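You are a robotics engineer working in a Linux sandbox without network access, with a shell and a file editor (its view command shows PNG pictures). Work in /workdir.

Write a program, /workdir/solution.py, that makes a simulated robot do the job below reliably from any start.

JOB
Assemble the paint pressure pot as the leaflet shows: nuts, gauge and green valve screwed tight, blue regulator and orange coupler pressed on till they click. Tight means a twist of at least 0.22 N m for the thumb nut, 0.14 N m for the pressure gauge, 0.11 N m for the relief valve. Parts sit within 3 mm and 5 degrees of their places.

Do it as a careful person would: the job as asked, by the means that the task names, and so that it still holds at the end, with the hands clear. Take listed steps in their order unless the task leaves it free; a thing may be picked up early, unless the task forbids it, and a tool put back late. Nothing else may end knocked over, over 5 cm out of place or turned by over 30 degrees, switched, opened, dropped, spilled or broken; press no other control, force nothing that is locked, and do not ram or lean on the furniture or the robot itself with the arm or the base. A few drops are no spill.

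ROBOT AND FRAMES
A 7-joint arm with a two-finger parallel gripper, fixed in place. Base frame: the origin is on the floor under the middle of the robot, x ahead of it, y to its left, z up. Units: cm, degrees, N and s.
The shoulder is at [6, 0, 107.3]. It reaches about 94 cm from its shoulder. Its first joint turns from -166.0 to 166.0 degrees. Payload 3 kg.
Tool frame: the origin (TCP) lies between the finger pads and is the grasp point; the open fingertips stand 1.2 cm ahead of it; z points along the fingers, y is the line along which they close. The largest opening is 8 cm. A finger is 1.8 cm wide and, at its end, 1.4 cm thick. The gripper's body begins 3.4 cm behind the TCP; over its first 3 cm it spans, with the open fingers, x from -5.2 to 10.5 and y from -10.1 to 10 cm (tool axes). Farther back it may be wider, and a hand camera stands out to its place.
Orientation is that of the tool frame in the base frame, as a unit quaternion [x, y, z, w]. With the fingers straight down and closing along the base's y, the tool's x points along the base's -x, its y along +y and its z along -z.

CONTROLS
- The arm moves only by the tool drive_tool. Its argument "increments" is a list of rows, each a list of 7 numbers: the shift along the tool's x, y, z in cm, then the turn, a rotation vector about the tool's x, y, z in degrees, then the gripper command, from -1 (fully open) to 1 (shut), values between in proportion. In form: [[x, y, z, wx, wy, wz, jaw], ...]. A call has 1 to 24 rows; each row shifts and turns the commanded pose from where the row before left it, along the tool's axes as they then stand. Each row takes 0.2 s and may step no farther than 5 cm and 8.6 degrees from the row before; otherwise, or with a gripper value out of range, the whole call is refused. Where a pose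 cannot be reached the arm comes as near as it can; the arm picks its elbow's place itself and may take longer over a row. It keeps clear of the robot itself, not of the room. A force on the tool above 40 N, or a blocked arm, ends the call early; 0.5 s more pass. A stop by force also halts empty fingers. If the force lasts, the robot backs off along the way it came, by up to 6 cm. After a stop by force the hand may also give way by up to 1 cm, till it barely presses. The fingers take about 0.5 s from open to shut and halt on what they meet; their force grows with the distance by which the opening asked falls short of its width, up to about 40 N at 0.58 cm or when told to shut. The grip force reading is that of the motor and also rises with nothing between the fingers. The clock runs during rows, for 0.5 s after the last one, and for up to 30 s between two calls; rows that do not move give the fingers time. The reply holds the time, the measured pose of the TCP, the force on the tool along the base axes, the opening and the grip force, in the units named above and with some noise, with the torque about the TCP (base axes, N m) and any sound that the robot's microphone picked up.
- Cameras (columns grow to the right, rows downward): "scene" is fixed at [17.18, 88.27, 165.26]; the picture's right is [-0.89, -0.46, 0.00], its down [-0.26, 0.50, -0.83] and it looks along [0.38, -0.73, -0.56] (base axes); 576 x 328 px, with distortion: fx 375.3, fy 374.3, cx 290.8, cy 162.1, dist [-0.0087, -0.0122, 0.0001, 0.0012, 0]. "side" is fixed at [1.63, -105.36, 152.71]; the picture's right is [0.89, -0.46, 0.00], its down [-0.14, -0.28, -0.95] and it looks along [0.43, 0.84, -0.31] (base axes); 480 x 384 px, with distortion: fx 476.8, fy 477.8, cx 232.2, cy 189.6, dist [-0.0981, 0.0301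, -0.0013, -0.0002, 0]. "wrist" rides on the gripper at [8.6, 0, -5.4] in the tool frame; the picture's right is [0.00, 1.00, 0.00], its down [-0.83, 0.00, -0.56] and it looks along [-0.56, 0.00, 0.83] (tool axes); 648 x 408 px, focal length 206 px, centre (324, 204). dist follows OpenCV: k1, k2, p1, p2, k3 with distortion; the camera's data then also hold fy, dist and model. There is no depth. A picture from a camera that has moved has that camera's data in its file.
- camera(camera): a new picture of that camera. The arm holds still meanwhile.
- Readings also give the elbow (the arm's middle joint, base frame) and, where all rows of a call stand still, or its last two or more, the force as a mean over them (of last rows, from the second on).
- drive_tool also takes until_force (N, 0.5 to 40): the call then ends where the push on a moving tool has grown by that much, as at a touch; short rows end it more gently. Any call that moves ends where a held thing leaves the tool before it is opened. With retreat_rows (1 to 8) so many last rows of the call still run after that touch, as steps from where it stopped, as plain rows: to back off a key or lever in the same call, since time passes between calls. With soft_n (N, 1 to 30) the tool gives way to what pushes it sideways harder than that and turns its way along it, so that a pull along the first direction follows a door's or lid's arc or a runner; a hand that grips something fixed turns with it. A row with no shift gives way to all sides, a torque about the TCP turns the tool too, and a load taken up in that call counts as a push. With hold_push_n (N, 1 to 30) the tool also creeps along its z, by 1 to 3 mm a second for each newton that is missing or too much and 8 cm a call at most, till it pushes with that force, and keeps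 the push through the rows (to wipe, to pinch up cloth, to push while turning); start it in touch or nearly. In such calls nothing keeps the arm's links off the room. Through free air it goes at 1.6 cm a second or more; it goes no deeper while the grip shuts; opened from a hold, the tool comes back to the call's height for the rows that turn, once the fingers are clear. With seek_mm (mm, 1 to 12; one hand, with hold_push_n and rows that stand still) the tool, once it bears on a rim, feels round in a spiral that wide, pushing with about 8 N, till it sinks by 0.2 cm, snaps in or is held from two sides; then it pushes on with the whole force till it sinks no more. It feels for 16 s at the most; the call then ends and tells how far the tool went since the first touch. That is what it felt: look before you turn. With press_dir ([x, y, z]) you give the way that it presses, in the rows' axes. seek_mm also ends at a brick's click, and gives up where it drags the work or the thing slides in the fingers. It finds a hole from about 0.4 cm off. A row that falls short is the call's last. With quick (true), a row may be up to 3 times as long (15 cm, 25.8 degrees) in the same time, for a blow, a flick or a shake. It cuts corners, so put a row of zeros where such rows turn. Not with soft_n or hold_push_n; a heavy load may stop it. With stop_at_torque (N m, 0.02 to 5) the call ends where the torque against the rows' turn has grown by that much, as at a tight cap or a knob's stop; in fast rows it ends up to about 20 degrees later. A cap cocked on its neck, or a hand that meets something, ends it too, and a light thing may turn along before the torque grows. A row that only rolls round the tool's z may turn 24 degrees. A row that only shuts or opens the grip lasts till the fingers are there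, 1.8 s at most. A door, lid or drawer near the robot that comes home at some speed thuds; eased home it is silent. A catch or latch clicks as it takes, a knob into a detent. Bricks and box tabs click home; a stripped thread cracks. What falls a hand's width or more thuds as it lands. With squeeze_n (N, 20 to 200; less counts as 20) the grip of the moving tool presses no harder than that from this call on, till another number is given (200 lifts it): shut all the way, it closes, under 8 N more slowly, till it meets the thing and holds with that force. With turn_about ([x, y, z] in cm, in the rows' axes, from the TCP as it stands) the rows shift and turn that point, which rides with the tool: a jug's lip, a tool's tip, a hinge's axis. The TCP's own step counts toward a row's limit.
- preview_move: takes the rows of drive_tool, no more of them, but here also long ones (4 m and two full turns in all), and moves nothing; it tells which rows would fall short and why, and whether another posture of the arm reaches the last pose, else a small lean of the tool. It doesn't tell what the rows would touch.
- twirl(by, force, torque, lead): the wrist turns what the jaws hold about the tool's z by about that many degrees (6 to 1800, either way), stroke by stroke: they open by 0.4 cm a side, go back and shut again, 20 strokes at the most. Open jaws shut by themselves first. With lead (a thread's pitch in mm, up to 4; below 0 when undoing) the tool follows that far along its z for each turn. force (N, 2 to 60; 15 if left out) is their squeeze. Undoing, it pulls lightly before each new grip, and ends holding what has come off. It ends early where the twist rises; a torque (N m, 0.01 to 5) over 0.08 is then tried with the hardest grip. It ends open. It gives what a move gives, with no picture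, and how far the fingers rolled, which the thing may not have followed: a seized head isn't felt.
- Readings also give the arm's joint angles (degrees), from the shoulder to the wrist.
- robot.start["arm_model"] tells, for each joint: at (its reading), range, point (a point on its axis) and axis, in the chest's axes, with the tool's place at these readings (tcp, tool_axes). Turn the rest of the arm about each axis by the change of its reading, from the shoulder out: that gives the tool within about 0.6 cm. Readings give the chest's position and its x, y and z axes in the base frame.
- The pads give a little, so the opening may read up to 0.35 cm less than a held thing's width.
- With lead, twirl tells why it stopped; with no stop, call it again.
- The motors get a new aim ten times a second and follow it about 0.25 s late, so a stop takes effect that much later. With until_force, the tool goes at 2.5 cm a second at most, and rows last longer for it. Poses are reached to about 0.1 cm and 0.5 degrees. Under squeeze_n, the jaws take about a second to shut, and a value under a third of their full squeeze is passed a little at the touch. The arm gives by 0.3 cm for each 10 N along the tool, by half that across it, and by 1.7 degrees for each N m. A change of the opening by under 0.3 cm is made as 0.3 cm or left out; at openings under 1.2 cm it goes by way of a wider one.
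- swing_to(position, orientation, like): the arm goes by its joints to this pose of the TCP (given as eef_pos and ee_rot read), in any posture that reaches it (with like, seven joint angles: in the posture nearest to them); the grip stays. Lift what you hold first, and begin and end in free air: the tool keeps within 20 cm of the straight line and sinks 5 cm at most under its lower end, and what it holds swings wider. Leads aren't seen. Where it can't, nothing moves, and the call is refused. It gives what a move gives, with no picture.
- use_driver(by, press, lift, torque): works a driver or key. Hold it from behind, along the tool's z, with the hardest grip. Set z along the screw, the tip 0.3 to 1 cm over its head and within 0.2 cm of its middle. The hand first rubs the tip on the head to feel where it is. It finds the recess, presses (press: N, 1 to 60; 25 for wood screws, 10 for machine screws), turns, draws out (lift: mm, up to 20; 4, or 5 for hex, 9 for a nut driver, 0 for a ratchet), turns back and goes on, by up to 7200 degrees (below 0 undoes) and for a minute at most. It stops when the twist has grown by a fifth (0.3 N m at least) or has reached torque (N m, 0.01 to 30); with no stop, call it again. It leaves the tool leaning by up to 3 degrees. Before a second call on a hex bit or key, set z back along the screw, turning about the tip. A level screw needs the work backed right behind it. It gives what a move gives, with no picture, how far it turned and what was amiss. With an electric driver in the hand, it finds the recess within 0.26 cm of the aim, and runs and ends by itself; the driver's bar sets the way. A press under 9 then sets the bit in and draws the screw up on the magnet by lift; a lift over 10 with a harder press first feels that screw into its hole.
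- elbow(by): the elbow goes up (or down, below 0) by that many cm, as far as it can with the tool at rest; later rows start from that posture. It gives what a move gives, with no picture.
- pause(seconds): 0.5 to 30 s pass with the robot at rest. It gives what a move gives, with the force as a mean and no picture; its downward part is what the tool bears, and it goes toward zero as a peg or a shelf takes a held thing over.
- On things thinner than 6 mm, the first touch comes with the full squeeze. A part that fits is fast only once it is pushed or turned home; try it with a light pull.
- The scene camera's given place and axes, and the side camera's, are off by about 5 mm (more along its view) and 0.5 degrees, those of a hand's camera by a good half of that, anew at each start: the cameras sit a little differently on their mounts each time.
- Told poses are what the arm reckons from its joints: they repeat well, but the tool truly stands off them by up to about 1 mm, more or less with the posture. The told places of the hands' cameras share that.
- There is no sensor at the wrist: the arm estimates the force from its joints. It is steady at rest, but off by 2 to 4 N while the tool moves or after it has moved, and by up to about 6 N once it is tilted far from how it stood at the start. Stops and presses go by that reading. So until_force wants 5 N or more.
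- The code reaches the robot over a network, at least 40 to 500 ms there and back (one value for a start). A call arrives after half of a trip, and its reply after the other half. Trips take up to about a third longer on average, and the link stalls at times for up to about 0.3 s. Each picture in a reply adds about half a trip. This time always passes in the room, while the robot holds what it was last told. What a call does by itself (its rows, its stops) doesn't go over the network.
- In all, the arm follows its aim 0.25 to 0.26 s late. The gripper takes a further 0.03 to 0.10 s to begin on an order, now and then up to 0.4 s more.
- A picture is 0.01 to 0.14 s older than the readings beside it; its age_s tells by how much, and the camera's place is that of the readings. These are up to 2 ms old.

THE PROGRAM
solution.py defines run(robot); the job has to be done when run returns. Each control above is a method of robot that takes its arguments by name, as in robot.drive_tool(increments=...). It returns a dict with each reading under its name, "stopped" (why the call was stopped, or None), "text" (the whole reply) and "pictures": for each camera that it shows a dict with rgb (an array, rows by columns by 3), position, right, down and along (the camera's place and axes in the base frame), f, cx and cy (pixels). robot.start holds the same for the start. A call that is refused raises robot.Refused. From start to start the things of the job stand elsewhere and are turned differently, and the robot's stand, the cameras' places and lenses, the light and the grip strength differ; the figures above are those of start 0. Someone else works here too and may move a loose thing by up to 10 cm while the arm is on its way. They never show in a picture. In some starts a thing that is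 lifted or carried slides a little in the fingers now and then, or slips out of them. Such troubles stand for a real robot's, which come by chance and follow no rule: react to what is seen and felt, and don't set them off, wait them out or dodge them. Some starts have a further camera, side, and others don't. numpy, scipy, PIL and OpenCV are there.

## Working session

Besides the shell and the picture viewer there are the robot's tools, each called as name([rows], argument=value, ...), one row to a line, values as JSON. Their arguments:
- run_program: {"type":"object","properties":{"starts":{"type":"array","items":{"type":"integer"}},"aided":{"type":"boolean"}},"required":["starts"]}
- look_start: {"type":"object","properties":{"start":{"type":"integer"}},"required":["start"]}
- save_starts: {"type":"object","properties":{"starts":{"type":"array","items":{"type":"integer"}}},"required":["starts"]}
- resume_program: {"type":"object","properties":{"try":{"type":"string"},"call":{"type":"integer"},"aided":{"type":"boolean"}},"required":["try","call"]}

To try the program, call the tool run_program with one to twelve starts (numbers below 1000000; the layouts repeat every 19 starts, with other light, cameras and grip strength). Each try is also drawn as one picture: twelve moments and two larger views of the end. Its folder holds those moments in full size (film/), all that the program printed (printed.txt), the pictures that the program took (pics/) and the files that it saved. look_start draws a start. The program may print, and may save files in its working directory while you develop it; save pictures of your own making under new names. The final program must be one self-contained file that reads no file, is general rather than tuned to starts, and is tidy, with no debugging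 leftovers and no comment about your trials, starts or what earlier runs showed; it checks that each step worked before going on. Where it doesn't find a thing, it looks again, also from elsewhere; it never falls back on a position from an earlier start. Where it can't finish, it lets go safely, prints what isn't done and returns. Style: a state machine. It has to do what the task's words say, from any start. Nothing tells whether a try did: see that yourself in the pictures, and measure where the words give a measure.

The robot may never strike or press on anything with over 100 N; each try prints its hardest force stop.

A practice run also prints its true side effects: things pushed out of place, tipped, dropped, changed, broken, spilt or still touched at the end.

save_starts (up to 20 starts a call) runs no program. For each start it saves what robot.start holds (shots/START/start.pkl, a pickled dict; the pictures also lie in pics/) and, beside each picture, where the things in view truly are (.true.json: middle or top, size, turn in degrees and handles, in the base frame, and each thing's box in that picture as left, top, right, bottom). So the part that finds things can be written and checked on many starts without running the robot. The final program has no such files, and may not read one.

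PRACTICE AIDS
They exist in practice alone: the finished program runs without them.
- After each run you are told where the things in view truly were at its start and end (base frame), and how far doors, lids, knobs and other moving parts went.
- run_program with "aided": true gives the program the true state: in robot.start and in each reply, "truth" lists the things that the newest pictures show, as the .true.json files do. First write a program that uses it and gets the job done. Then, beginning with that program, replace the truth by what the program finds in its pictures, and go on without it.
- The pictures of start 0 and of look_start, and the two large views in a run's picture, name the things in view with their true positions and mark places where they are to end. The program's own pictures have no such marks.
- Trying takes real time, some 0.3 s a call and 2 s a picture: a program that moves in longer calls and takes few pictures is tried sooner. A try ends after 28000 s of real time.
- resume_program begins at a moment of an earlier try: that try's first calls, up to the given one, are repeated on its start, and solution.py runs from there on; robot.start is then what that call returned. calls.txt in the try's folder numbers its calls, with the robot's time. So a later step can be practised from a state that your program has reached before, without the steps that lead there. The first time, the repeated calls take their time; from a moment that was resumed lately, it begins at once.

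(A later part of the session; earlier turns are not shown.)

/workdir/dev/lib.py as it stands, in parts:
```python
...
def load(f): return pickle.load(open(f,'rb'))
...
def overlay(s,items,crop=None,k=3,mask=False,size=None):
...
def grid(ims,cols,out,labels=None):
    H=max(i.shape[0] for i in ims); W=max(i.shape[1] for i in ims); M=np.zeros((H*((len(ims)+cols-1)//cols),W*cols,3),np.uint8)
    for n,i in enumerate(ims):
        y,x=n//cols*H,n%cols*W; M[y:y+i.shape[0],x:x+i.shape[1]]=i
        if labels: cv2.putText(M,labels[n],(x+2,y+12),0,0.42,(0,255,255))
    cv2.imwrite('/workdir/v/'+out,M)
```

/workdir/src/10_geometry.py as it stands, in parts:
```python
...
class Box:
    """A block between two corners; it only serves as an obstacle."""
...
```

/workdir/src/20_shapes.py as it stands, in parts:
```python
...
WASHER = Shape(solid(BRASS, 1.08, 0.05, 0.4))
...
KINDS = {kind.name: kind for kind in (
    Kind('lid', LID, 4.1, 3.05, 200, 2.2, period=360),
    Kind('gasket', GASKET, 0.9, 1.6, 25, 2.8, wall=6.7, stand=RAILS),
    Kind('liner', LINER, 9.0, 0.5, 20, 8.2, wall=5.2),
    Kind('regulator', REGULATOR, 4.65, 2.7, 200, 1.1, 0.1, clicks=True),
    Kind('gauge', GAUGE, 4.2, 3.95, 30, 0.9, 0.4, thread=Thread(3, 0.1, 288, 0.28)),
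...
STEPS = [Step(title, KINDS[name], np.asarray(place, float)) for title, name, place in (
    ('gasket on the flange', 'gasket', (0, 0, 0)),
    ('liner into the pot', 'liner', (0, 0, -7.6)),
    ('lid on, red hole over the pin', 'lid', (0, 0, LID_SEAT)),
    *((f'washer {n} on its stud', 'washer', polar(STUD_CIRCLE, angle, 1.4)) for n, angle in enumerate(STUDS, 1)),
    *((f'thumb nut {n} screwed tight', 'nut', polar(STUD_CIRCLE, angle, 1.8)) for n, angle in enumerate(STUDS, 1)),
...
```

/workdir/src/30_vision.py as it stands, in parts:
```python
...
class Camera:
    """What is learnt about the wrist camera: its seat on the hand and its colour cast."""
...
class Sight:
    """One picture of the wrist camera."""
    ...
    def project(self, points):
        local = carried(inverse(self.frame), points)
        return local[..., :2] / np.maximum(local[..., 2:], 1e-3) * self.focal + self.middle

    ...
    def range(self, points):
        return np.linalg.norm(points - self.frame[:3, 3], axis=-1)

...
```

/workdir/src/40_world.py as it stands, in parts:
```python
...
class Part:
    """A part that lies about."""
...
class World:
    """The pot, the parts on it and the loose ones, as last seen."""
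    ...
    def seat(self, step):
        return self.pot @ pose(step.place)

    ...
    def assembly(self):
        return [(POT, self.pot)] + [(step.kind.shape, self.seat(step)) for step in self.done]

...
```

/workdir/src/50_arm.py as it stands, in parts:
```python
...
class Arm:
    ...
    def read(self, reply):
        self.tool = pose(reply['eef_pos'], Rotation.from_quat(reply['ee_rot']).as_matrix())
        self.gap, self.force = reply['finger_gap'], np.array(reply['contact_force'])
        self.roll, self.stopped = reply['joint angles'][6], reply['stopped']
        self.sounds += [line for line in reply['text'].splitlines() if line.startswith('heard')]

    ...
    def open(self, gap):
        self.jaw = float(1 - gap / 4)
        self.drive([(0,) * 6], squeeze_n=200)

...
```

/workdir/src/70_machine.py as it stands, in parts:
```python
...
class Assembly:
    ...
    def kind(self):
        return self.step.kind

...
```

```bash
cd /workdir; sed -e 's/stopped in row \([0-9]*\): the force on the tool changed.*/TOUCH \1/' -e 's/^ *//' runs/018_start50/log.txt | cut -c1-215 | sed -n 1,260p
```

```text
== find_pot gasket on the flange (after #0, t 0, cpu 1)
#1 t3 drive n8 d[-6.01  3.21  0.  ] r[  0.   0. -49.] j-1.00 -> [33.44, 31.8, 129.84] F [-1.4, 0.4, 0.7] M [0.08, -0.23, -0.12] gap 8.0 J7 0.2 
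#2 picture
#3 t6 drive n4 d[-11.59   1.22  -0.86] r[ 0. 12. -1.] j-1.00 -> [40.1, 41.46, 129.9] F [1.6, -0.4, 1.3] M [0.02, 0.18, -0.09] gap 8.0 J7 0.1 
#4 picture
== calibrate gasket on the flange (after #4, t 6, cpu 2)
#5 t7 drive n3 d[-2.56  0.09  6.81] r[-0.  3. -0.] j-1.00 -> [40.59, 42.26, 122.68] F [-0.5, 0.4, 2.4] M [0.05, -0.08, -0.05] gap 8.0 J7 0.1 
#6 picture
#7 t11 drive n17 d[-2.39  1.47  4.55] r[ -8. -12.  70.] j-1.00 -> [42.59, 44.62, 117.77] F [-1.5, 0.3, 1.2] M [0.03, -0.17, 0.08] gap 8.0 J7 70.2 
#8 picture
#9 t16 drive n17 d[ 4.   -2.36  2.23] r[-11. -16. -70.] j-1.00 -> [40.0, 41.52, 114.71] F [1.0, -1.0, 1.7] M [0.05, 0.18, 0.01] gap 8.0 J7 1.7 
#10 picture
#11 t20 drive n18 d[-3.9  -2.26 -2.07] r[-12.  14. -80.] j-1.00 -> [42.58, 44.59, 117.73] F [0.5, -2.0, 1.8] M [0.15, -0.03, -0.1] gap 8.0 J7 -80.4 
#12 picture
fit POT [ 41.77  43.84 106.78] yaw 45.1 tilt 0.0 moved [-0.17  0.05  0.06] support 0.97 count 1742
== survey gasket on the flange (after #12, t 20, cpu 3)
#13 t24 drive n13 d[-23.09  14.85   0.05] r[ 0.  0. 54.] j-1.00 -> [20.85, 62.93, 117.61] F [-2.1, -0.4, 3.0] M [0.23, -0.39, -0.05] gap 8.0 J7 -0.6 
#14 picture
#15 t30 drive n22 d[  3.26 -55.81  -2.48] r[-5. 10. 54.] j-1.00 -> [64.01, 24.04, 117.81] F [0.2, -0.4, 2.9] M [0.11, -0.14, -0.03] gap 8.0 J7 -5.9 
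#16 picture
== choose gasket on the flange (after #16, t 30, cpu 5)
== approach gasket on the flange (after #16, t 30, cpu 5)
#17 t35 drive n10 d[-12.37  -6.27   8.32] r[  1. -12.  -8.] j0.25 -> [77.92, 23.92, 108.21] F [-1.4, 1.7, 1.9] M [-0.05, -0.19, -0.04] gap 3.04 J7 -17.5 
#18 picture
part True [75.99 30.18 98.38] yaw 45.1 tilt 0.0 support 0.89 | minus true [ 0.09 -0.02 -0.02] yaw 0.0 true tilt 0
== grasp gasket on the flange (after #18, t 35, cpu 6)
#19 t36 drive n3 d[-1.48 -0.29  4.98] r[-0. -0. -0.] j0.25 -> [79.28, 24.42, 103.33] F [-1.8, -1.7, 3.6] M [0.14, -0.26, -0.03] gap 3.04 J7 -17.4 
#20 picture
part True [75.96 30.14 98.38] yaw 45.1 tilt 0.0 support 0.87 | minus true [ 0.06 -0.06 -0.02] yaw 0.0 true tilt 0
#21 t39 drive n8 d[ 0.05 -0.06  3.41] r[-0. -0. -0.] j0.25 until_force=7 -> [79.34, 24.29, 99.92] F [-0.6, -1.8, 2.2] M [0.23, -0.06, -0.02] gap 3.04 J7 -19.1 
#22 t40 drive n5 d[0.   0.06 0.64] r[ 0.  0. -0.] j0.25 until_force=7 -> [79.29, 24.34, 99.18] F [-0.7, -0.6, 2.7] M [0.17, -0.16, 0.12] gap 3.04 J7 -18.9 
#23 t42 drive n1 d[0. 0. 0.] r[0. 0. 0.] j1.00 squeeze_n=25 -> [79.29, 24.34, 99.19] F [0.5, -0.5, 1.6] M [0.21, -0.03, 0.12] gap 1.41 J7 -18.9 
#24 t44 drive n8 d[ 0.02 -0.   -4.  ] r[-0. -0.  0.] j1.00 until_force=7 -> [79.34, 24.41, 103.17] F [0.5, -1.5, 0.9] M [0.2, 0.01, -0.09] gap 1.41 J7 -17.9 
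== carry gasket on the flange (after #24, t 44, cpu 6)
#25 t48 drive n17 d[12.13 32.36 -8.75] r[ -0.   0. -30.] j1.00 -> [47.51, 40.31, 111.94] F [-1.0, -0.1, 0.5] M [0.17, -0.22, 0.07] gap 1.41 J7 -17.1 
#26 picture
held True change [ 0.17  0.28 -0.01] [ 0.3  -0.27 -1.98] [ 41.87  43.84 111.12] yaw 73.5 tilt 0.6 | minus true [ 0.08  0.04 -0.08] yaw 0.0 true tilt 0
fit POT [ 41.83  43.77 106.81] yaw 44.8 tilt 0.0 moved [ 0.06 -0.06  0.03] support 0.85 count 257
== insert gasket on the flange (after #26, t 48, cpu 6)
#27 t49 drive n1 d[-0.08  0.01  0.36] r[ 0.  0. -1.] j1.00 until_force=7 -> [47.56, 40.4, 111.65] F [0.4, -2.3, 1.7] M [0.32, -0.06, 0.14] gap 1.41 J7 -17.8 
#28 t50 drive n1 d[ 0.08 -0.04  0.32] r[ 0. -0. -0.] j1.00 until_force=7 -> [47.49, 40.31, 111.3] F [-1.4, -2.2, 1.8] M [0.26, -0.08, 0.05] gap 1.41 J7 -18.2 
#29 t51 drive n1 d[-0.03 -0.06  0.22] r[-0. -0.  0.] j1.00 until_force=7 -> [47.59, 40.24, 111.11] F [-0.9, 1.4, 1.7] M [-0.21, -0.09, 0.11] gap 1.41 J7 -18.3 
#30 t52 drive n1 d[-0.05  0.07  0.28] r[-0.  0.  0.] j1.00 until_force=7 -> [47.57, 40.39, 110.77] F [-0.7, -0.3, 2.3] M [0.04, -0.11, 0.11] gap 1.41 J7 -18.6 
#31 t54 drive n7 d[ 0.07 -0.02  0.79] r[ 0. -0.  0.] j1.00 until_force=7 -> [47.53, 40.34, 110.03] F [-1.6, -0.3, 1.5] M [0.19, -0.18, 0.0] gap 1.41 J7 -17.7 
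#32 t55 drive n4 d[-0.01  0.01  1.28] r[-0. -0.  0.] j1.00 until_force=7 -> [47.58, 40.27, 108.74] F [1.0, 0.2, 1.4] M [0.08, -0.05, 0.05] gap 1.41 J7 -17.8 
#33 t57 drive n5 d[-0.01  0.01  0.59] r[-0. -0. -0.] j1.00 until_force=7 -> [47.57, 40.26, 108.15] F [1.1, -0.6, 2.6] M [0.1, -0.06, 0.08] gap 1.41 J7 -17.9 
== release gasket on the flange (after #33, t 57, cpu 6)
#34 t58 drive n1 d[0. 0. 0.] r[0. 0. 0.] j0.25 squeeze_n=200 -> [47.57, 40.26, 108.16] F [1.1, -0.6, 3.0] M [0.11, -0.03, 0.09] gap 3.01 J7 -17.9 
#35 t60 drive n9 d[ 0.05 -0.04 -4.5 ] r[-0. -0.  0.] j0.25 until_force=7 -> [47.53, 40.27, 112.63] F [-0.2, -1.1, 0.9] M [0.27, -0.03, -0.22] gap 3.01 J7 -17.5 
== verify gasket on the flange (after #35, t 60, cpu 6)
#36 picture
fit POT [ 41.8   43.81 106.79] yaw 44.8 tilt 0.0 moved [-0.03  0.03 -0.02] support 0.71 count 364
fit GASKET [ 41.95  43.68 106.67] yaw 44.8 tilt 0.5 moved [ 0.15 -0.13 -0.11] support 0.98 count 121
seated [ 0.15 -0.13 -0.11] seat | minus true [-0.1   0.11 -0.01] yaw 0.0 true tilt 0
fit POT [ 41.8   43.81 106.77] yaw 44.8 tilt 0.0 moved [ 0.    0.   -0.02] support 0.70 count 344
Done: gasket on the flange.
== choose liner into the pot (after #36, t 60, cpu 6)
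== approach liner into the pot (after #36, t 60, cpu 6)
#37 t64 drive n11 d[  1.71 -18.15  -2.82] r[-1. -1.  1.] j0.53 -> [62.5, 29.97, 115.55] F [0.7, 0.5, 1.3] M [0.0, 0.09, -0.09] gap 1.92 J7 -36.3 
#38 picture
part True [58.04 32.53 97.58] yaw 45.1 tilt 0.0 support 0.74 | minus true [ 0.04  0.03 -0.03] yaw 0.0 true tilt 0
== grasp liner into the pot (after #38, t 64, cpu 7)
#39 t66 drive n3 d[-0.01 -0.04  5.  ] r[-0.  0.  0.] j0.53 -> [62.56, 29.99, 110.55] F [-1.3, -0.7, 1.3] M [0.1, -0.12, 0.02] gap 1.92 J7 -36.5 
#40 picture
part True [58.06 32.51 97.58] yaw 45.1 tilt 0.0 support 0.76 | minus true [ 0.06  0.01 -0.03] yaw 0.0 true tilt 0
#41 t68 drive n7 d[ 0.02 -0.01  3.39] r[-0.  0.  0.] j0.53 until_force=7 -> [62.52, 30.0, 107.17] F [0.3, 0.0, 3.1] M [0.04, 0.07, 0.13] gap 1.92 J7 -36.8 
#42 t70 drive n4 d[ 0.05 -0.08  0.59] r[ 0. -0.  0.] j0.53 until_force=7 -> [62.55, 29.91, 106.54] F [-0.3, -1.1, 2.1] M [0.15, -0.1, 0.05] gap 1.92 J7 -37.0 
#43 t72 drive n1 d[0. 0. 0.] r[0. 0. 0.] j1.00 squeeze_n=20 -> [62.54, 29.92, 106.59] F [-1.7, -1.5, 3.6] M [0.23, -0.23, 0.01] gap 0.29 J7 -37.1 
#44 t74 drive n8 d[ 0.01  0.01 -4.  ] r[ 0. -0.  0.] j1.00 until_force=7 -> [62.6, 29.87, 110.58] F [-0.5, -0.4, 1.3] M [0.11, 0.0, -0.18] gap 0.29 J7 -36.5 
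== carry liner into the pot (after #44, t 74, cpu 8)
#45 t77 drive n13 d[-1.65 19.74 -7.27] r[-0.  0.  0.] j1.00 -> [46.33, 41.21, 117.96] F [-0.8, -0.6, 2.5] M [0.03, -0.2, -0.01] gap 0.29 J7 -14.7 
#46 picture
held True change [ 0.35 -0.13  0.01] [-0.95 -0.38 -0.31] [ 42.21  43.71 108.97] yaw 44.4 tilt 0.9 | minus true [ 0.13 -0.07  0.07] yaw 0.0 true tilt 1
fit POT [ 41.83  43.79 106.77] yaw 44.8 tilt 0.0 moved [ 0.03 -0.02 -0.  ] support 0.86 count 276
== insert liner into the pot (after #46, t 77, cpu 8)
#47 t79 drive n2 d[0.03 0.22 0.58] r[-1.  0. -0.] j1.00 until_force=7 -> [46.2, 41.32, 117.39] F [0.2, -1.1, 0.1] M [0.19, -0.01, 0.07] gap 0.29 J7 -15.5 
#48 t80 drive n1 d[ 0.08 -0.01  0.26] r[-0. -0. -0.] j1.00 until_force=7 -> [46.12, 41.23, 117.05] F [0.4, -0.3, 2.3] M [0.11, -0.18, 0.11] gap 0.29 J7 -15.5 
#49 t80 drive n1 d[-0.04 -0.04  0.17] r[-0. -0. -0.] j1.00 until_force=7 -> [46.12, 41.25, 116.9] F [-1.1, 0.4, 1.7] M [-0.04, -0.22, 0.07] gap 0.29 J7 -15.4 
#50 t83 drive n10 d[-0.02 -0.06  1.12] r[-0.  0. -0.] j1.00 until_force=7 -> [46.2, 41.26, 115.8] F [-1.8, -2.0, 1.6] M [0.31, -0.16, 0.03] gap 0.29 J7 -15.7 
#51 t87 drive n17 d[-0.02 -0.16  6.49] r[ 0. -0.  0.] j1.00 until_force=7 -> [46.19, 41.18, 109.32] F [-0.7, -1.8, 2.0] M [0.31, -0.16, 0.09] gap 0.29 J7 -16.1 
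#52 t89 drive n6 d[-0.   -0.02  0.61] r[ 0. -0.  0.] j1.00 until_force=7 -> [46.17, 41.18, 108.74] F [-1.1, -1.5, 2.7] M [0.21, -0.19, 0.15] gap 0.29 J7 -16.2 
== release liner into the pot (after #52, t 89, cpu 8)
#53 t90 drive n1 d[0. 0. 0.] r[0. 0. 0.] j0.53 squeeze_n=200 -> [46.17, 41.18, 108.76] F [-1.1, -1.4, 3.2] M [0.23, -0.17, 0.15] gap 1.89 J7 -16.2 
#54 t92 drive n9 d[ 0.02  0.11 -4.5 ] r[ 0. -0.  0.] j0.53 until_force=7 -> [46.22, 41.18, 113.25] F [0.5, -1.1, 0.8] M [0.26, 0.13, -0.04] gap 1.89 J7 -15.8 
== verify liner into the pot (after #54, t 92, cpu 8)
#55 picture
fit POT [ 41.84  43.78 106.78] yaw 44.7 tilt 0.0 moved [ 0.01 -0.01  0.02] support 0.55 count 247
fit LINER [41.76 43.65 99.22] yaw 44.7 tilt 0.2 moved [-0.08 -0.13  0.04] support 0.64 count 174
seated [-0.08 -0.13  0.04] seat | minus true [ 0.14  0.08 -0.02] yaw 0.0 true tilt 0
fit POT [ 41.84  43.78 106.79] yaw 44.7 tilt 0.0 moved [ 0.   -0.    0.01] support 0.55 count 247
Done: liner into the pot.
== choose lid on, red hole over the pin (after #55, t 92, cpu 8)
== approach lid on, red hole over the pin (after #55, t 92, cpu 8)
#56 t97 drive n16 d[-9.91 35.46  2.97] r[ 2. -4. 30.] j-0.11 -> [27.52, 73.24, 110.65] F [0.7, -1.4, 1.9] M [0.12, 0.07, -0.05] gap 4.48 J7 42.7 
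#57 picture
part True [27.98 74.59 97.58] yaw 45.1 tilt 0.0 support 1.00 | minus true [ 0.08 -0.01 -0.02] yaw 0.1 true tilt 0
== grasp lid on, red hole over the pin (after #57, t 97, cpu 9)
#58 t98 drive n3 d[-0.73  0.98  5.02] r[-0. -0.  0.] j-0.11 -> [27.96, 74.59, 105.65] F [-1.1, -1.2, 0.6] M [0.21, -0.15, -0.01] gap 4.48 J7 42.9 
#59 picture
part True [28.   74.59 97.58] yaw 45.1 tilt 0.0 support 1.00 | minus true [ 0.1  -0.01 -0.02] yaw 0.1 true tilt 0
#60 t101 drive n7 d[0.19 0.   3.37] r[-0.  0. -0.] j-0.11 until_force=7 -> [27.98, 74.65, 102.31] F [1.4, -1.4, 1.6] M [0.26, 0.17, 0.18] gap 4.48 J7 42.9 
#61 t102 drive n5 d[ 0.06 -0.07  0.63] r[ 0. -0.  0.] j-0.11 until_force=7 -> [28.05, 74.59, 101.68] F [0.2, -0.2, 1.7] M [-0.05, 0.06, 0.09] gap 4.48 J7 43.0 
#62 t104 drive n1 d[0. 0. 0.] r[0. 0. 0.] j1.00 squeeze_n=200 -> [28.01, 74.61, 101.7] F [-0.9, -0.5, -0.3] M [0.07, -0.11, 0.03] gap 3.07 J7 43.1 
#63 t106 drive n8 d[-0.29 -0.   -3.99] r[-0.  0.  0.] j1.00 until_force=7 -> [28.05, 74.71, 105.64] F [0.1, -2.2, -4.2] M [0.22, 0.03, -0.16] gap 2.94 J7 43.0 
== carry lid on, red hole over the pin (after #63, t 106, cpu 9)
#64 t110 drive n16 d[  2.8  -33.69  -9.74] r[-0. -0.  0.] j1.00 -> [41.65, 43.67, 115.24] F [-1.3, -0.1, -3.5] M [0.16, 0.0, -0.14] gap 2.94 J7 22.8 
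#65 picture
held True change [-0.   -0.05 -0.06] [0.16 0.45 7.51] [ 41.64  43.6  111.06] yaw 52.0 tilt 0.6 | minus true [ 0.06  0.01 -0.04] yaw -0.0 true tilt 1
fit POT [ 41.84  43.78 106.79] yaw 44.7 tilt 0.0 moved [0. 0. 0.] support 0.00 count 0
== insert lid on, red hole over the pin (after #65, t 110, cpu 9)
#66 t111 drive n1 d[-0.2   0.06  0.38] r[ 1. -1.  7.] j1.00 until_force=7 -> [41.93, 43.87, 114.9] F [-1.4, -0.7, -2.8] M [0.04, -0.22, -0.05] gap 2.94 J7 30.1 
#67 t112 drive n1 d[ 0.13 -0.    0.27] r[0. 0. 0.] j1.00 until_force=7 -> [41.75, 43.87, 114.56] F [0.0, 1.5, -5.2] M [-0.01, 0.04, 0.05] gap 2.94 J7 31.0 
#68 t113 drive n1 d[-0.05 -0.07  0.19] r[-0. -0. -0.] j1.00 until_force=7 -> [41.88, 43.78, 114.35] F [-0.1, -0.3, -4.4] M [0.17, 0.06, 0.07] gap 2.94 J7 30.0 
#69 t114 drive n1 d[0.04 0.06 0.23] r[ 0. -0.  0.] j1.00 until_force=7 -> [41.84, 43.88, 114.22] F [1.4, -0.8, -4.5] M [0.26, 0.06, -0.12] gap 2.94 J7 30.8 
#70 t116 drive n8 d[ 0.1  -0.04  0.94] r[-0.  0. -0.] j1.00 until_force=7 -> [41.82, 43.83, 113.45] F [-1.1, 0.3, -3.3] M [0.21, -0.02, 0.11] gap 2.94 J7 30.7 TOUCH 8
#71 t135 drive n4 d[0. 0. 0.] r[0. 0. 0.] j1.00 hold_push_n=4 seek_mm=3 -> [41.87, 43.88, 111.55] F [4.2, -5.8, -1.2] M [0.07, -0.12, -0.43] gap 2.94 J7 30.2 
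#72 t136 drive n2 d[0.02 0.   0.23] r[-0.  0. -0.] j1.00 until_force=7 -> [41.87, 43.88, 111.55] F [3.8, -6.0, 0.5] M [0.06, -0.15, -0.41] gap 2.94 J7 30.2 
== release lid on, red hole over the pin (after #72, t 136, cpu 9)
#73 t138 drive n1 d[0. 0. 0.] r[0. 0. 0.] j-0.11 squeeze_n=200 -> [41.83, 43.91, 111.62] F [0.2, -1.2, 0.6] M [0.22, -0.06, -0.12] gap 4.45 J7 30.1 
#74 t140 drive n9 d[-0.37 -0.01 -4.48] r[-0.  0.  0.] j-0.11 until_force=7 -> [41.47, 44.16, 115.71] F [-0.9, -1.2, 1.1] M [0.18, -0.03, -0.13] gap 4.45 J7 29.4 
== verify lid on, red hole over the pin (after #74, t 140, cpu 9)
#75 picture
fit LID [ 41.84  43.73 107.38] yaw 44.7 tilt 0.1 moved [-0.01 -0.05 -0.01] support 0.88 count 231
seated [-0.01 -0.05 -0.01] seat | minus true [ 0.04 -0.02 -0.01] yaw -0.3 true tilt 0
fit CLOSED_LID [ 41.84  43.73 107.37] yaw 44.6 tilt 0.0 moved [-0.01 -0.05 -0.02] support 0.88 count 223
Done: lid on, red hole over the pin.
== choose washer 1 on its stud (after #75, t 140, cpu 9)
== approach washer 1 on its stud (after #75, t 140, cpu 9)
#76 t145 drive n13 d[13.45 20.15  6.67] r[ -1.   5. -21.] j0.12 -> [19.07, 53.82, 108.31] F [0.4, -0.1, 1.6] M [0.14, -0.01, 0.05] gap 3.46 J7 31.2 
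#77 picture
part True [19.17 53.7  98.28] yaw 45.1 tilt 0.0 support 0.88 | minus true [ 0.07 -0.    0.  ] yaw 0.0 true tilt 0
== grasp washer 1 on its stud (after #77, t 145, cpu 11)
#78 t147 drive n3 d[ 0.02 -0.13  5.1 ] r[ 0.  0. -0.] j0.12 -> [19.17, 53.76, 103.18] F [0.6, -2.4, 2.5] M [0.29, -0.07, 0.0] gap 3.46 J7 31.3 
#79 picture
part True [19.16 53.73 98.28] yaw 45.1 tilt 0.0 support 0.95 | minus true [0.06 0.03 0.  ] yaw 0.0 true tilt 0
#80 t149 drive n7 d[0.02 0.01 3.4 ] r[ 0.  0. -0.] j0.12 until_force=7 -> [19.18, 53.73, 99.78] F [-0.2, -0.4, 1.3] M [0.2, 0.02, 0.15] gap 3.46 J7 31.6 
#81 t151 drive n5 d[0.02 0.02 0.6 ] r[ 0.  0. -0.] j0.12 until_force=7 -> [19.17, 53.72, 99.2] F [3.2, -0.5, 3.7] M [0.18, 0.18, 0.1] gap 3.46 J7 32.1 
#82 t152 drive n1 d[0. 0. 0.] r[0. 0. 0.] j1.00 squeeze_n=30 -> [19.17, 53.71, 99.19] F [3.3, -0.6, 4.0] M [0.19, 0.18, 0.1] gap 2.11 J7 32.1 
#83 t155 drive n8 d[ 0.   -0.03 -4.  ] r[-0. -0. -0.] j1.00 until_force=7 -> [19.14, 53.69, 103.21] F [-0.8, -0.9, 1.6] M [0.2, -0.11, -0.21] gap 2.11 J7 31.8 
== carry washer 1 on its stud (after #83, t 155, cpu 11)
#84 t158 drive n15 d[-17.16 -23.14  -8.64] r[-0.  0.  0.] j1.00 -> [47.64, 49.58, 111.85] F [0.3, -0.2, 1.8] M [0.0, -0.14, 0.04] gap 2.11 J7 3.2 
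#85 picture
held True change [ 0.15  0.1  -0.12] [ 0.39 -0.86  0.  ] [ 47.8   49.66 110.78] yaw 45.1 tilt 0.8 | minus true [ 0.2   0.16 -0.09] yaw 0.0 true tilt 0
fit CLOSED_LID [ 41.8   43.76 107.39] yaw 44.9 tilt 0.0 moved [-0.04  0.03  0.01] support 0.88 count 134
== insert washer 1 on its stud (after #85, t 158, cpu 11)
#86 t160 drive n1 d[0.31 0.07 0.1 ] r[0. 1. 0.] j1.00 until_force=7 -> [47.41, 49.37, 111.8] F [0.3, -1.3, 1.1] M [0.27, 0.19, -0.02] gap 2.11 J7 4.0 
#87 t160 drive n1 d[-0.01  0.05  0.34] r[-0. -0. -0.] j1.00 until_force=7 -> [47.34, 49.44, 111.42] F [-0.3, 0.9, 2.6] M [-0.01, -0.05, 0.06] gap 2.11 J7 3.3 
#88 t161 drive n1 d[-0.   -0.05  0.21] r[ 0. -0.  0.] j1.00 until_force=7 -> [47.36, 49.39, 111.19] F [-0.9, 1.2, 2.2] M [0.08, -0.02, 0.05] gap 2.11 J7 4.1 
#89 t164 drive n9 d[-0.03  0.01  1.08] r[-0.  0. -0.] j1.00 until_force=7 -> [47.36, 49.4, 110.48] F [-1.1, -1.2, 7.7] M [0.01, -0.09, 0.15] gap 2.11 J7 4.1 
#90 t164 drive n1 d[-0.    0.    0.32] r[-0. -0. -0.] j1.00 until_force=7 -> [47.36, 49.4, 110.46] F [-1.6, -1.5, 12.2] M [-0.05, -0.11, 0.14] gap 2.11 J7 4.1 
#91 t167 drive n8 d[-0.01  0.01  0.9 ] r[-0. -0. -0.] j1.00 until_force=7 -> [47.49, 49.33, 109.8] F [1.2, -1.5, 16.3] M [0.18, -0.11, 0.2] gap 2.08 J7 4.0 
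== release washer 1 on its stud (after #91, t 167, cpu 11)
#92 t169 drive n1 d[0. 0. 0.] r[0. 0. 0.] j0.12 squeeze_n=200 -> [47.49, 49.33, 109.8] F [-0.9, 0.7, 3.1] M [0.03, -0.16, 0.21] gap 3.49 J7 4.1 
#93 t171 drive n9 d[ 0.03 -0.07 -4.5 ] r[-0. -0.  0.] j0.12 until_force=7 -> [47.47, 49.37, 113.46] F [-0.8, -2.3, 1.8] M [0.3, -0.06, -0.24] gap 3.49 J7 4.2 
== verify washer 1 on its stud (after #93, t 171, cpu 11)
#94 picture
fit CLOSED_LID [ 41.83  43.74 107.39] yaw 44.9 tilt 0.0 moved [ 0.03 -0.02  0.01] support 0.80 count 126
fit WASHER [ 47.51  49.26 109.07] yaw 44.9 tilt 0.0 moved [-0.06 -0.2   0.88] support 0.76 count 41
seated None seat | minus true [ 0.17  0.26 -0.98] yaw 0.0 true tilt 47
#95 t174 drive n8 d[-1.1   0.55 -7.65] r[  4.  10. -45.] j0.12 -> [47.58, 51.38, 120.9] F [-1.2, -0.2, 1.3] M [0.16, -0.11, -0.05] gap 3.49 J7 -39.1 
#96 picture
fit CLOSED_LID [ 41.82  43.79 107.41] yaw 44.7 tilt 0.0 moved [-0.01  0.05  0.02] support 1.00 count 221
fit WASHER [ 47.44  50.   106.87] yaw 44.7 tilt 0.0 moved [-0.14  0.51 -1.34] support 0.00 count 0
seated None seat | minus true [ 0.18  0.29 -0.96] yaw 0.0 true tilt 47
#97 t179 drive n21 d[ 0.13  2.65 -0.02] r[  17.    0. -109.] j0.12 -> [45.76, 48.91, 120.97] F [-1.2, -0.2, 1.6] M [-0.02, -0.02, -0.1] gap 3.49 J7 -144.9 
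#98 picture
fit CLOSED_LID [ 41.86  43.78 107.42] yaw 45.1 tilt 0.0 moved [ 0.04 -0.01  0.01] support 0.77 count 160
fit WASHER [ 46.75  48.97 106.26] yaw 45.1 tilt 0.0 moved [-0.83 -0.54 -1.96] support 0.00 count 0
seated None seat | minus true [ 0.18  0.31 -0.95] yaw 0.0 true tilt 47
VERIFY: the washer is not on its seat
== recover washer 1 on its stud (after #98, t 179, cpu 12)
#99 t180 drive n1 d[0. 0. 0.] r[0. 0. 0.] j0.12 squeeze_n=200 -> [45.76, 48.91, 120.96] F [-1.1, -0.1, 1.4] M [-0.02, -0.01, -0.1] gap 3.49 J7 -144.9 
#100 t182 drive n8 d[ 0.84  0.   -3.91] r[ 0. -0.  0.] j0.12 until_force=7 -> [45.71, 48.92, 125.01] F [-2.4, -2.5, 2.2] M [0.27, -0.12, -0.19] gap 3.49 J7 -145.4 
== choose washer 1 on its stud (after #100, t 182, cpu 12)
== approach washer 1 on its stud (after #100, t 182, cpu 12)
#101 t187 drive n19 d[-21.47 -24.48  13.75] r[  3. -12. -25.] j0.12 -> [14.16, 58.54, 108.24] F [-1.1, -0.2, 3.9] M [0.17, -0.12, 0.02] gap 3.49 J7 -141.4 
#102 picture
part True [14.17 58.68 98.28] yaw 45.1 tilt 0.0 support 1.00 | minus true [ 0.07 -0.02  0.  ] yaw 0.0 true tilt 0
== grasp washer 1 on its stud (after #102, t 187, cpu 13)
#103 t189 drive n3 d[ 0.07 -0.19  5.04] r[-0.  0.  0.] j0.12 -> [14.05, 58.79, 103.17] F [-0.7, -0.4, 3.0] M [0.16, -0.02, 0.0] gap 3.49 J7 -139.7 
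#104 picture
part True [14.16 58.69 98.28] yaw 45.1 tilt 0.0 support 0.98 | minus true [ 0.06 -0.01  0.  ] yaw 0.0 true tilt 0
#105 t192 drive n8 d[-0.09  0.04  3.42] r[-0. -0. -0.] j0.12 until_force=7 -> [14.05, 58.7, 99.69] F [-0.6, 0.7, 1.4] M [-0.09, -0.13, 0.09] gap 3.49 J7 -139.5 
#106 t193 drive n4 d[0.07 0.09 0.51] r[ 0. -0.  0.] j0.12 until_force=7 -> [14.15, 58.72, 99.18] F [1.7, -0.6, 4.1] M [0.12, 0.11, 0.01] gap 3.49 J7 -139.4 
#107 t194 drive n1 d[0. 0. 0.] r[0. 0. 0.] j1.00 squeeze_n=30 -> [14.14, 58.72, 99.19] F [1.8, -0.3, 4.0] M [0.1, 0.11, 0.01] gap 2.11 J7 -139.4 
#108 t196 drive n8 d[ 0.01  0.   -4.  ] r[ 0. -0.  0.] j1.00 until_force=7 -> [14.2, 58.67, 103.18] F [0.1, -1.4, 0.7] M [0.25, -0.04, -0.28] gap 2.11 J7 -140.3 
== carry washer 1 on its stud (after #108, t 196, cpu 13)
#109 t201 drive n17 d[17.05 30.14 -8.8 ] r[ 0.  0. -0.] j1.00 -> [47.53, 49.56, 112.0] F [0.1, -3.0, 2.7] M [0.45, -0.01, 0.06] gap 2.11 J7 -174.0 
#110 picture
held True change [-0.18 -0.11 -0.12] [0.09 0.71 0.  ] [ 47.45  49.4  110.97] yaw 45.2 tilt 0.9 | minus true [-0.04 -0.1  -0.11] yaw 0.0 true tilt 1
fit CLOSED_LID [ 41.82  43.71 107.4 ] yaw 45.1 tilt 0.0 moved [-0.03 -0.07 -0.02] support 0.84 count 83
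== insert washer 1 on its stud (after #110, t 201, cpu 13)
#111 t202 drive n1 d[0.08 0.03 0.26] r[0. 1. 0.] j1.00 until_force=7 -> [47.56, 49.62, 111.83] F [0.5, -1.9, 3.4] M [0.35, -0.05, 0.15] gap 2.11 J7 -174.0 
#112 t203 drive n1 d[0.06 0.16 0.35] r[ 0. -0.  0.] j1.00 until_force=7 -> [47.77, 49.47, 111.46] F [0.2, 0.5, 2.0] M [-0.03, 0.04, 0.11] gap 2.11 J7 -174.0 
#113 t204 drive n1 d[ 0.02 -0.09  0.23] r[-0.  0. -0.] j1.00 until_force=7 -> [47.68, 49.66, 111.21] F [0.1, -2.8, 2.1] M [0.36, -0.11, -0.02] gap 2.11 J7 -174.1 
#114 t204 drive n1 d[-0.06  0.1   0.23] r[ 0. -0.  0.] j1.00 until_force=7 -> [47.75, 49.51, 111.12] F [-0.2, -0.2, 2.9] M [0.12, 0.07, -0.02] gap 2.11 J7 -174.1 
#115 t206 drive n9 d[-0.01 -0.05  0.99] r[-0. -0. -0.] j1.00 until_force=7 -> [47.79, 49.54, 111.07] F [0.5, -0.6, 2.4] M [0.06, -0.07, -0.05] gap 2.11 J7 -174.0 TOUCH 4
#116 t210 drive n4 d[0. 0. 0.] r[0. 0. 0.] j1.00 hold_push_n=4 seek_mm=3 -> [48.0, 49.6, 110.47] F [0.0, -1.2, 2.5] M [0.07, 0.09, 0.01] gap 2.11 J7 -174.1 stopped in row 4: it sank and bears again, or is held from 
#117 t211 drive n1 d[-0.   -0.    0.34] r[ 0. -0. -0.] j1.00 until_force=7 -> [48.01, 49.61, 110.47] F [0.0, -1.1, 6.6] M [0.06, 0.11, 0.01] gap 2.11 J7 -174.1 
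#118 t214 drive n8 d[-0.01  0.    0.94] r[-0. -0. -0.] j1.00 until_force=7 -> [48.02, 49.7, 110.04] F [-1.0, -0.4, 2.4] M [0.08, -0.13, 0.0] gap 2.11 J7 -174.0 TOUCH 8
INSERT: the washer stays 0.8 cm over its seat
== recover washer 1 on its stud (after #118, t 214, cpu 13)
#119 t215 drive n5 d[ 0.04 -0.   -2.09] r[-0. -0.  0.] j1.00 until_force=7 -> [48.0, 49.65, 112.15] F [-1.3, -1.8, 1.8] M [0.33, -0.09, -0.15] gap 2.11 J7 -174.0 
== carry washer 1 on its stud (after #119, t 215, cpu 13)
#120 t217 drive n5 d[-0.32  0.03  0.01] r[-1.  0. 30.] j1.00 -> [47.75, 49.41, 112.17] F [1.1, -1.0, 1.2] M [0.22, 0.05, -0.17] gap 2.11 J7 -144.4 
#121 picture
held True change [ 0.01 -0.01 -0.06] [-0.02  1.02 -0.  ] [ 47.66  49.35 111.08] yaw 15.3 tilt 1.1 | minus true [-0.03 -0.05 -0.29] yaw 0.0 true tilt 47
fit CLOSED_LID [ 41.81  43.74 107.38] yaw 45.0 tilt 0.0 moved [-0.02  0.04 -0.02] support 0.84 count 104
== insert washer 1 on its stud (after #121, t 217, cpu 14)
#122 t218 drive n1 d[-0.11 -0.15  0.39] r[-0.  1.  0.] j1.00 until_force=7 -> [47.63, 49.56, 111.74] F [3.3, -1.1, 1.1] M [0.12, 0.29, 0.05] gap 2.11 J7 -143.5 
#123 t219 drive n1 d[0.05 0.09 0.21] r[-0. -0. -0.] j1.00 until_force=7 -> [47.72, 49.48, 111.52] F [-1.0, 0.5, 2.6] M [-0.1, 0.0, 0.0] gap 2.11 J7 -143.6 
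#124 t222 drive n12 d[-0.05 -0.01  1.34] r[-0. -0. -0.] j1.00 until_force=7 -> [47.8, 49.48, 110.2] F [-0.4, -1.4, 3.9] M [0.17, -0.06, -0.08] gap 2.11 J7 -143.8 
#125 t223 drive n1 d[-0.   -0.    0.12] r[ 0. -0.  0.] j1.00 until_force=7 -> [47.78, 49.49, 110.09] F [0.5, -1.1, 2.0] M [0.23, 0.07, 0.01] gap 2.11 J7 -143.8 
== release washer 1 on its stud (after #125, t 223, cpu 14)
#126 t224 drive n1 d[0. 0. 0.] r[0. 0. 0.] j0.12 squeeze_n=200 -> [47.78, 49.5, 110.08] F [-2.0, -1.1, 1.2] M [0.24, -0.17, -0.01] gap 3.49 J7 -143.8 
#127 t226 drive n9 d[ 0.14  0.05 -4.5 ] r[ 0. -0. -0.] j0.12 until_force=7 -> [47.79, 49.46, 114.61] F [-0.3, 0.8, 0.9] M [0.09, -0.05, -0.27] gap 3.49 J7 -143.9 
== verify washer 1 on its stud (after #127, t 226, cpu 14)
#128 picture
fit CLOSED_LID [ 41.82  43.74 107.38] yaw 45.3 tilt 0.0 moved [ 0.01 -0.   -0.  ] support 0.77 count 107
fit WASHER [ 47.71  49.33 108.42] yaw 45.3 tilt 0.0 moved [ 0.19 -0.17  0.24] support 0.64 count 36
seated [ 0.19 -0.17  0.24] seat | minus true [-0.09  0.2   0.01] yaw 0.0 true tilt 0
fit CLOSED_LID [ 41.82  43.74 107.38] yaw 45.4 tilt 0.0 moved [-0.  0.  0.] support 0.77 count 107
Done: washer 1 on its stud.
== choose washer 2 on its stud (after #128, t 226, cpu 14)
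== approach washer 2 on its stud (after #128, t 226, cpu 14)
#129 t231 drive n18 d[-33.53 -23.87   5.75] r[ 1. -2.  0.] j0.12 -> [9.21, 63.82, 108.12] F [-0.1, 1.1, 2.2] M [0.02, -0.1, -0.07] gap 3.49 J7 -104.1 
#130 picture
part True [ 9.19 63.63 98.28] yaw 45.1 tilt 0.0 support 1.00 | minus true [-0.01  0.03  0.  ] yaw 0.0 true tilt 0
== grasp washer 2 on its stud (after #130, t 231, cpu 15)
#131 t233 drive n3 d[-0.15  0.12  4.92] r[-0. -0. -0.] j0.12 -> [9.09, 63.69, 103.27] F [-0.4, -1.0, 0.8] M [0.12, -0.03, -0.02] gap 3.49 J7 -103.5 
#132 picture
part True [ 9.24 63.62 98.28] yaw 45.1 tilt 0.0 support 0.95 | minus true [0.04 0.02 0.  ] yaw 0.0 true tilt 0
#133 t236 drive n8 d[0.03 0.   3.48] r[-0.  0. -0.] j0.12 until_force=7 -> [9.17, 63.67, 99.76] F [-0.5, -0.2, 1.2] M [0.05, -0.08, 0.08] gap 3.49 J7 -102.6 
#134 t237 drive n4 d[0.05 0.06 0.58] r[ 0. -0. -0.] j0.12 until_force=7 -> [9.27, 63.6, 99.17] F [1.5, -1.6, 2.0] M [0.21, 0.17, 0.12] gap 3.49 J7 -102.5 
#135 t238 drive n1 d[0. 0. 0.] r[0. 0. 0.] j1.00 squeeze_n=30 -> [9.24, 63.61, 99.19] F [-1.0, -0.3, 2.0] M [0.16, -0.12, -0.05] gap 2.02 J7 -102.8 
#136 t240 drive n8 d[-0.01  0.01 -4.  ] r[ 0.  0. -0.] j1.00 until_force=7 -> [9.21, 63.58, 103.19] F [-0.1, 0.0, 1.4] M [0.08, -0.01, -0.25] gap 2.02 J7 -103.4 
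== carry washer 2 on its stud (after #136, t 240, cpu 15)
#137 t244 drive n16 d[21.77 21.24 -8.82] r[ 0. -0. 15.] j1.00 -> [33.96, 45.75, 112.03] F [-2.4, -0.2, 1.5] M [0.17, -0.27, 0.06] gap 2.02 J7 -122.3 
#138 picture
held True change [-0.18  0.03 -0.05] [-0.38 -0.5   0.  ] [ 33.85  45.71 111.08] yaw 30.3 tilt 0.7 | minus true [-0.05  0.   -0.1 ] yaw 0.0 true tilt 0
fit CLOSED_LID [ 41.79  43.78 107.39] yaw 44.7 tilt 0.0 moved [-0.03  0.04  0.  ] support 0.96 count 158
== insert washer 2 on its stud (after #138, t 244, cpu 15)
#139 t245 drive n1 d[ 0.14 -0.22  0.39] r[-0. -1.  1.] j1.00 until_force=7 -> [34.09, 45.94, 111.58] F [0.2, 1.2, 1.7] M [0.01, -0.03, -0.08] gap 2.02 J7 -121.4 
#140 t246 drive n1 d[0.09 0.04 0.19] r[ 1. -0. -0.] j1.00 until_force=7 -> [34.17, 45.88, 111.47] F [-0.5, -0.8, 2.4] M [0.22, -0.11, 0.09] gap 2.02 J7 -122.1 
#141 t249 drive n12 d[ 0.02 -0.01  1.43] r[-0.  0. -0.] j1.00 until_force=7 -> [34.16, 45.95, 110.06] F [-1.5, -0.8, 2.6] M [0.13, -0.15, 0.09] gap 2.02 J7 -122.6 
#142 t251 drive n5 d[0.01 0.   0.52] r[0. 0. 0.] j1.00 until_force=7 -> [34.14, 45.94, 109.47] F [0.8, -0.2, 3.0] M [0.17, 0.01, 0.19] gap 1.98 J7 -122.5 
== release washer 2 on its stud (after #142, t 251, cpu 15)
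#143 t252 drive n1 d[0. 0. 0.] r[0. 0. 0.] j0.12 squeeze_n=200 -> [34.16, 45.93, 109.49] F [0.4, -0.8, 2.0] M [0.24, 0.11, 0.16] gap 3.49 J7 -122.3 
#144 t254 drive n9 d[-0.07  0.02 -4.5 ] r[0. 0. 0.] j0.12 until_force=7 -> [34.12, 45.95, 114.05] F [-1.6, 0.3, 2.7] M [0.01, -0.14, -0.26] gap 3.49 J7 -122.3 
== verify washer 2 on its stud (after #144, t 254, cpu 15)
#145 picture
fit CLOSED_LID [ 41.8   43.77 107.39] yaw 44.7 tilt 0.0 moved [ 0.01 -0.01  0.  ] support 0.99 count 154
fit WASHER [ 33.21  45.77 107.09] yaw 44.7 tilt 0.0 moved [-0.78 -0.13 -1.1 ] support 0.00 count 0
seated None seat | minus true [-0.01  0.01  0.02] yaw 0.0 true tilt 0
#146 t258 drive n13 d[-0.94 -0.8  -7.05] r[-7.  9. 81.] j0.12 -> [33.63, 47.9, 120.88] F [-3.0, 0.3, 1.1] M [0.16, -0.32, -0.1] gap 3.49 J7 -35.1 
#147 picture
fit CLOSED_LID [ 41.79  43.76 107.41] yaw 44.7 tilt 0.0 moved [-0.02 -0.01  0.02] support 0.92 count 238
fit WASHER [ 34.05  46.11 107.62] yaw 44.7 tilt 0.0 moved [ 0.07  0.21 -0.58] support 0.00 count 0
seated None seat | minus true [-0.03 -0.    0.03] yaw 0.0 true tilt 0
#148 t263 drive n21 d[ 0.19  2.68 -0.03] r[  17.   -0. -109.] j0.12 -> [32.23, 45.1, 121.01] F [-1.7, -0.7, 1.1] M [0.23, -0.13, -0.08] gap 3.49 J7 -144.8 
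```

```bash
cd /workdir; cat runs/018_start50/pics/002_wrist.json | head -c 700; echo; cat >> dev/lib.py <<'E'
import json
NAMES = dict(lid='pot lid', gasket='lid gasket', liner='pot liner', regulator='air regulator', gauge='pressure gauge', valve='relief valve', coupler='hose coupler', tube='pickup tube', nut='thumb nut', washer='brass washer')
def pic_of(png):
    j=json.load(open(png[:-3]+'json')); j['rgb']=np.ascontiguousarray(cv2.imread(png)[...,::-1]); return j
def shots(run):
    """dict call number -> Sight with .truth .state .snap .world"""
    run=glob.glob(f'/workdir/runs/{run}')[0]; S=load(run+'/shots.pkl'); P=[p for p in sorted(glob.glob(run+'/pics/*_wrist.png'),key=lambda p:int(os.path.basename(p).split('_')[0])) if not os.path.basename(p).startswith('000')]; out={}
    for d,p in zip(S,P[len(P)-len(S):]):
        pic=pic_of(p); n=d['snap']; cam=Camera(pic,np.eye(4)); cam.mount,cam.correction,cam.gains=n['mount'],n['correction'],n['gains']
        s=Sight(cam,pic,d['gap']); s.truth,s.state,s.snap,s.raw,s.n,s.world=d['truth'],d['state'],n,pic['rgb'],d['n'],None
        if n['pot'] is not None:
            w=s.world=World(n['pot']); w.board=n['board']; w.done=STEPS[:n['done']]; w.furniture=[(Box(a,b),f) for a,b,f in n['furniture']]; w.loose=[Part(KINDS[k],f,su,None) for k,f,su in n['loose']]
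            s.step=STEPS[min(n['done'],13)]
        out[d['n']]=s
    return out
def true_of(s,kind,near):
    T=[t for t in s.truth if NAMES[kind.name] in t['name']]
    return min(T,key=lambda t:np.linalg.norm(np.subtract(t['centre'],near))) if T else None
E
cat > dev/t1.py <<'E'
exec(open('/workdir/dev/lib.py').read())
S=shots('018_start50'); ims=[];L=[]
for n in (85,110,138,94,128,145,147,96):
    s=S[n]; fr=s.tool@s.snap['held'] if s.state=='carry' else s.world.seat(s.step)
    c=s.project(fr[:3,3]).astype(int); h=int(2.4*s.focal/s.range(fr[:3,3]))
    ims.append(overlay(s,[(WASHER,fr,[] if s.state=='carry' else s.world.assembly())],crop=(c[0]-h,c[1]-h,c[0]+h,c[1]+h),size=300)); L.append(f'{n} {s.state}')
grid(ims,4,'a.png',L)
E
python3 dev/t1.py
```

```text
{"position": [27.88, 25.23, 135.21], "right": [-0.7565, 0.6541, 0.0012], "down": [0.5413, 0.625, 0.5624], "along": [0.3671, 0.4261, -0.8269], "f": 206.2, "cx": 324.0, "cy": 204.0, "age_s": 0.023}
```

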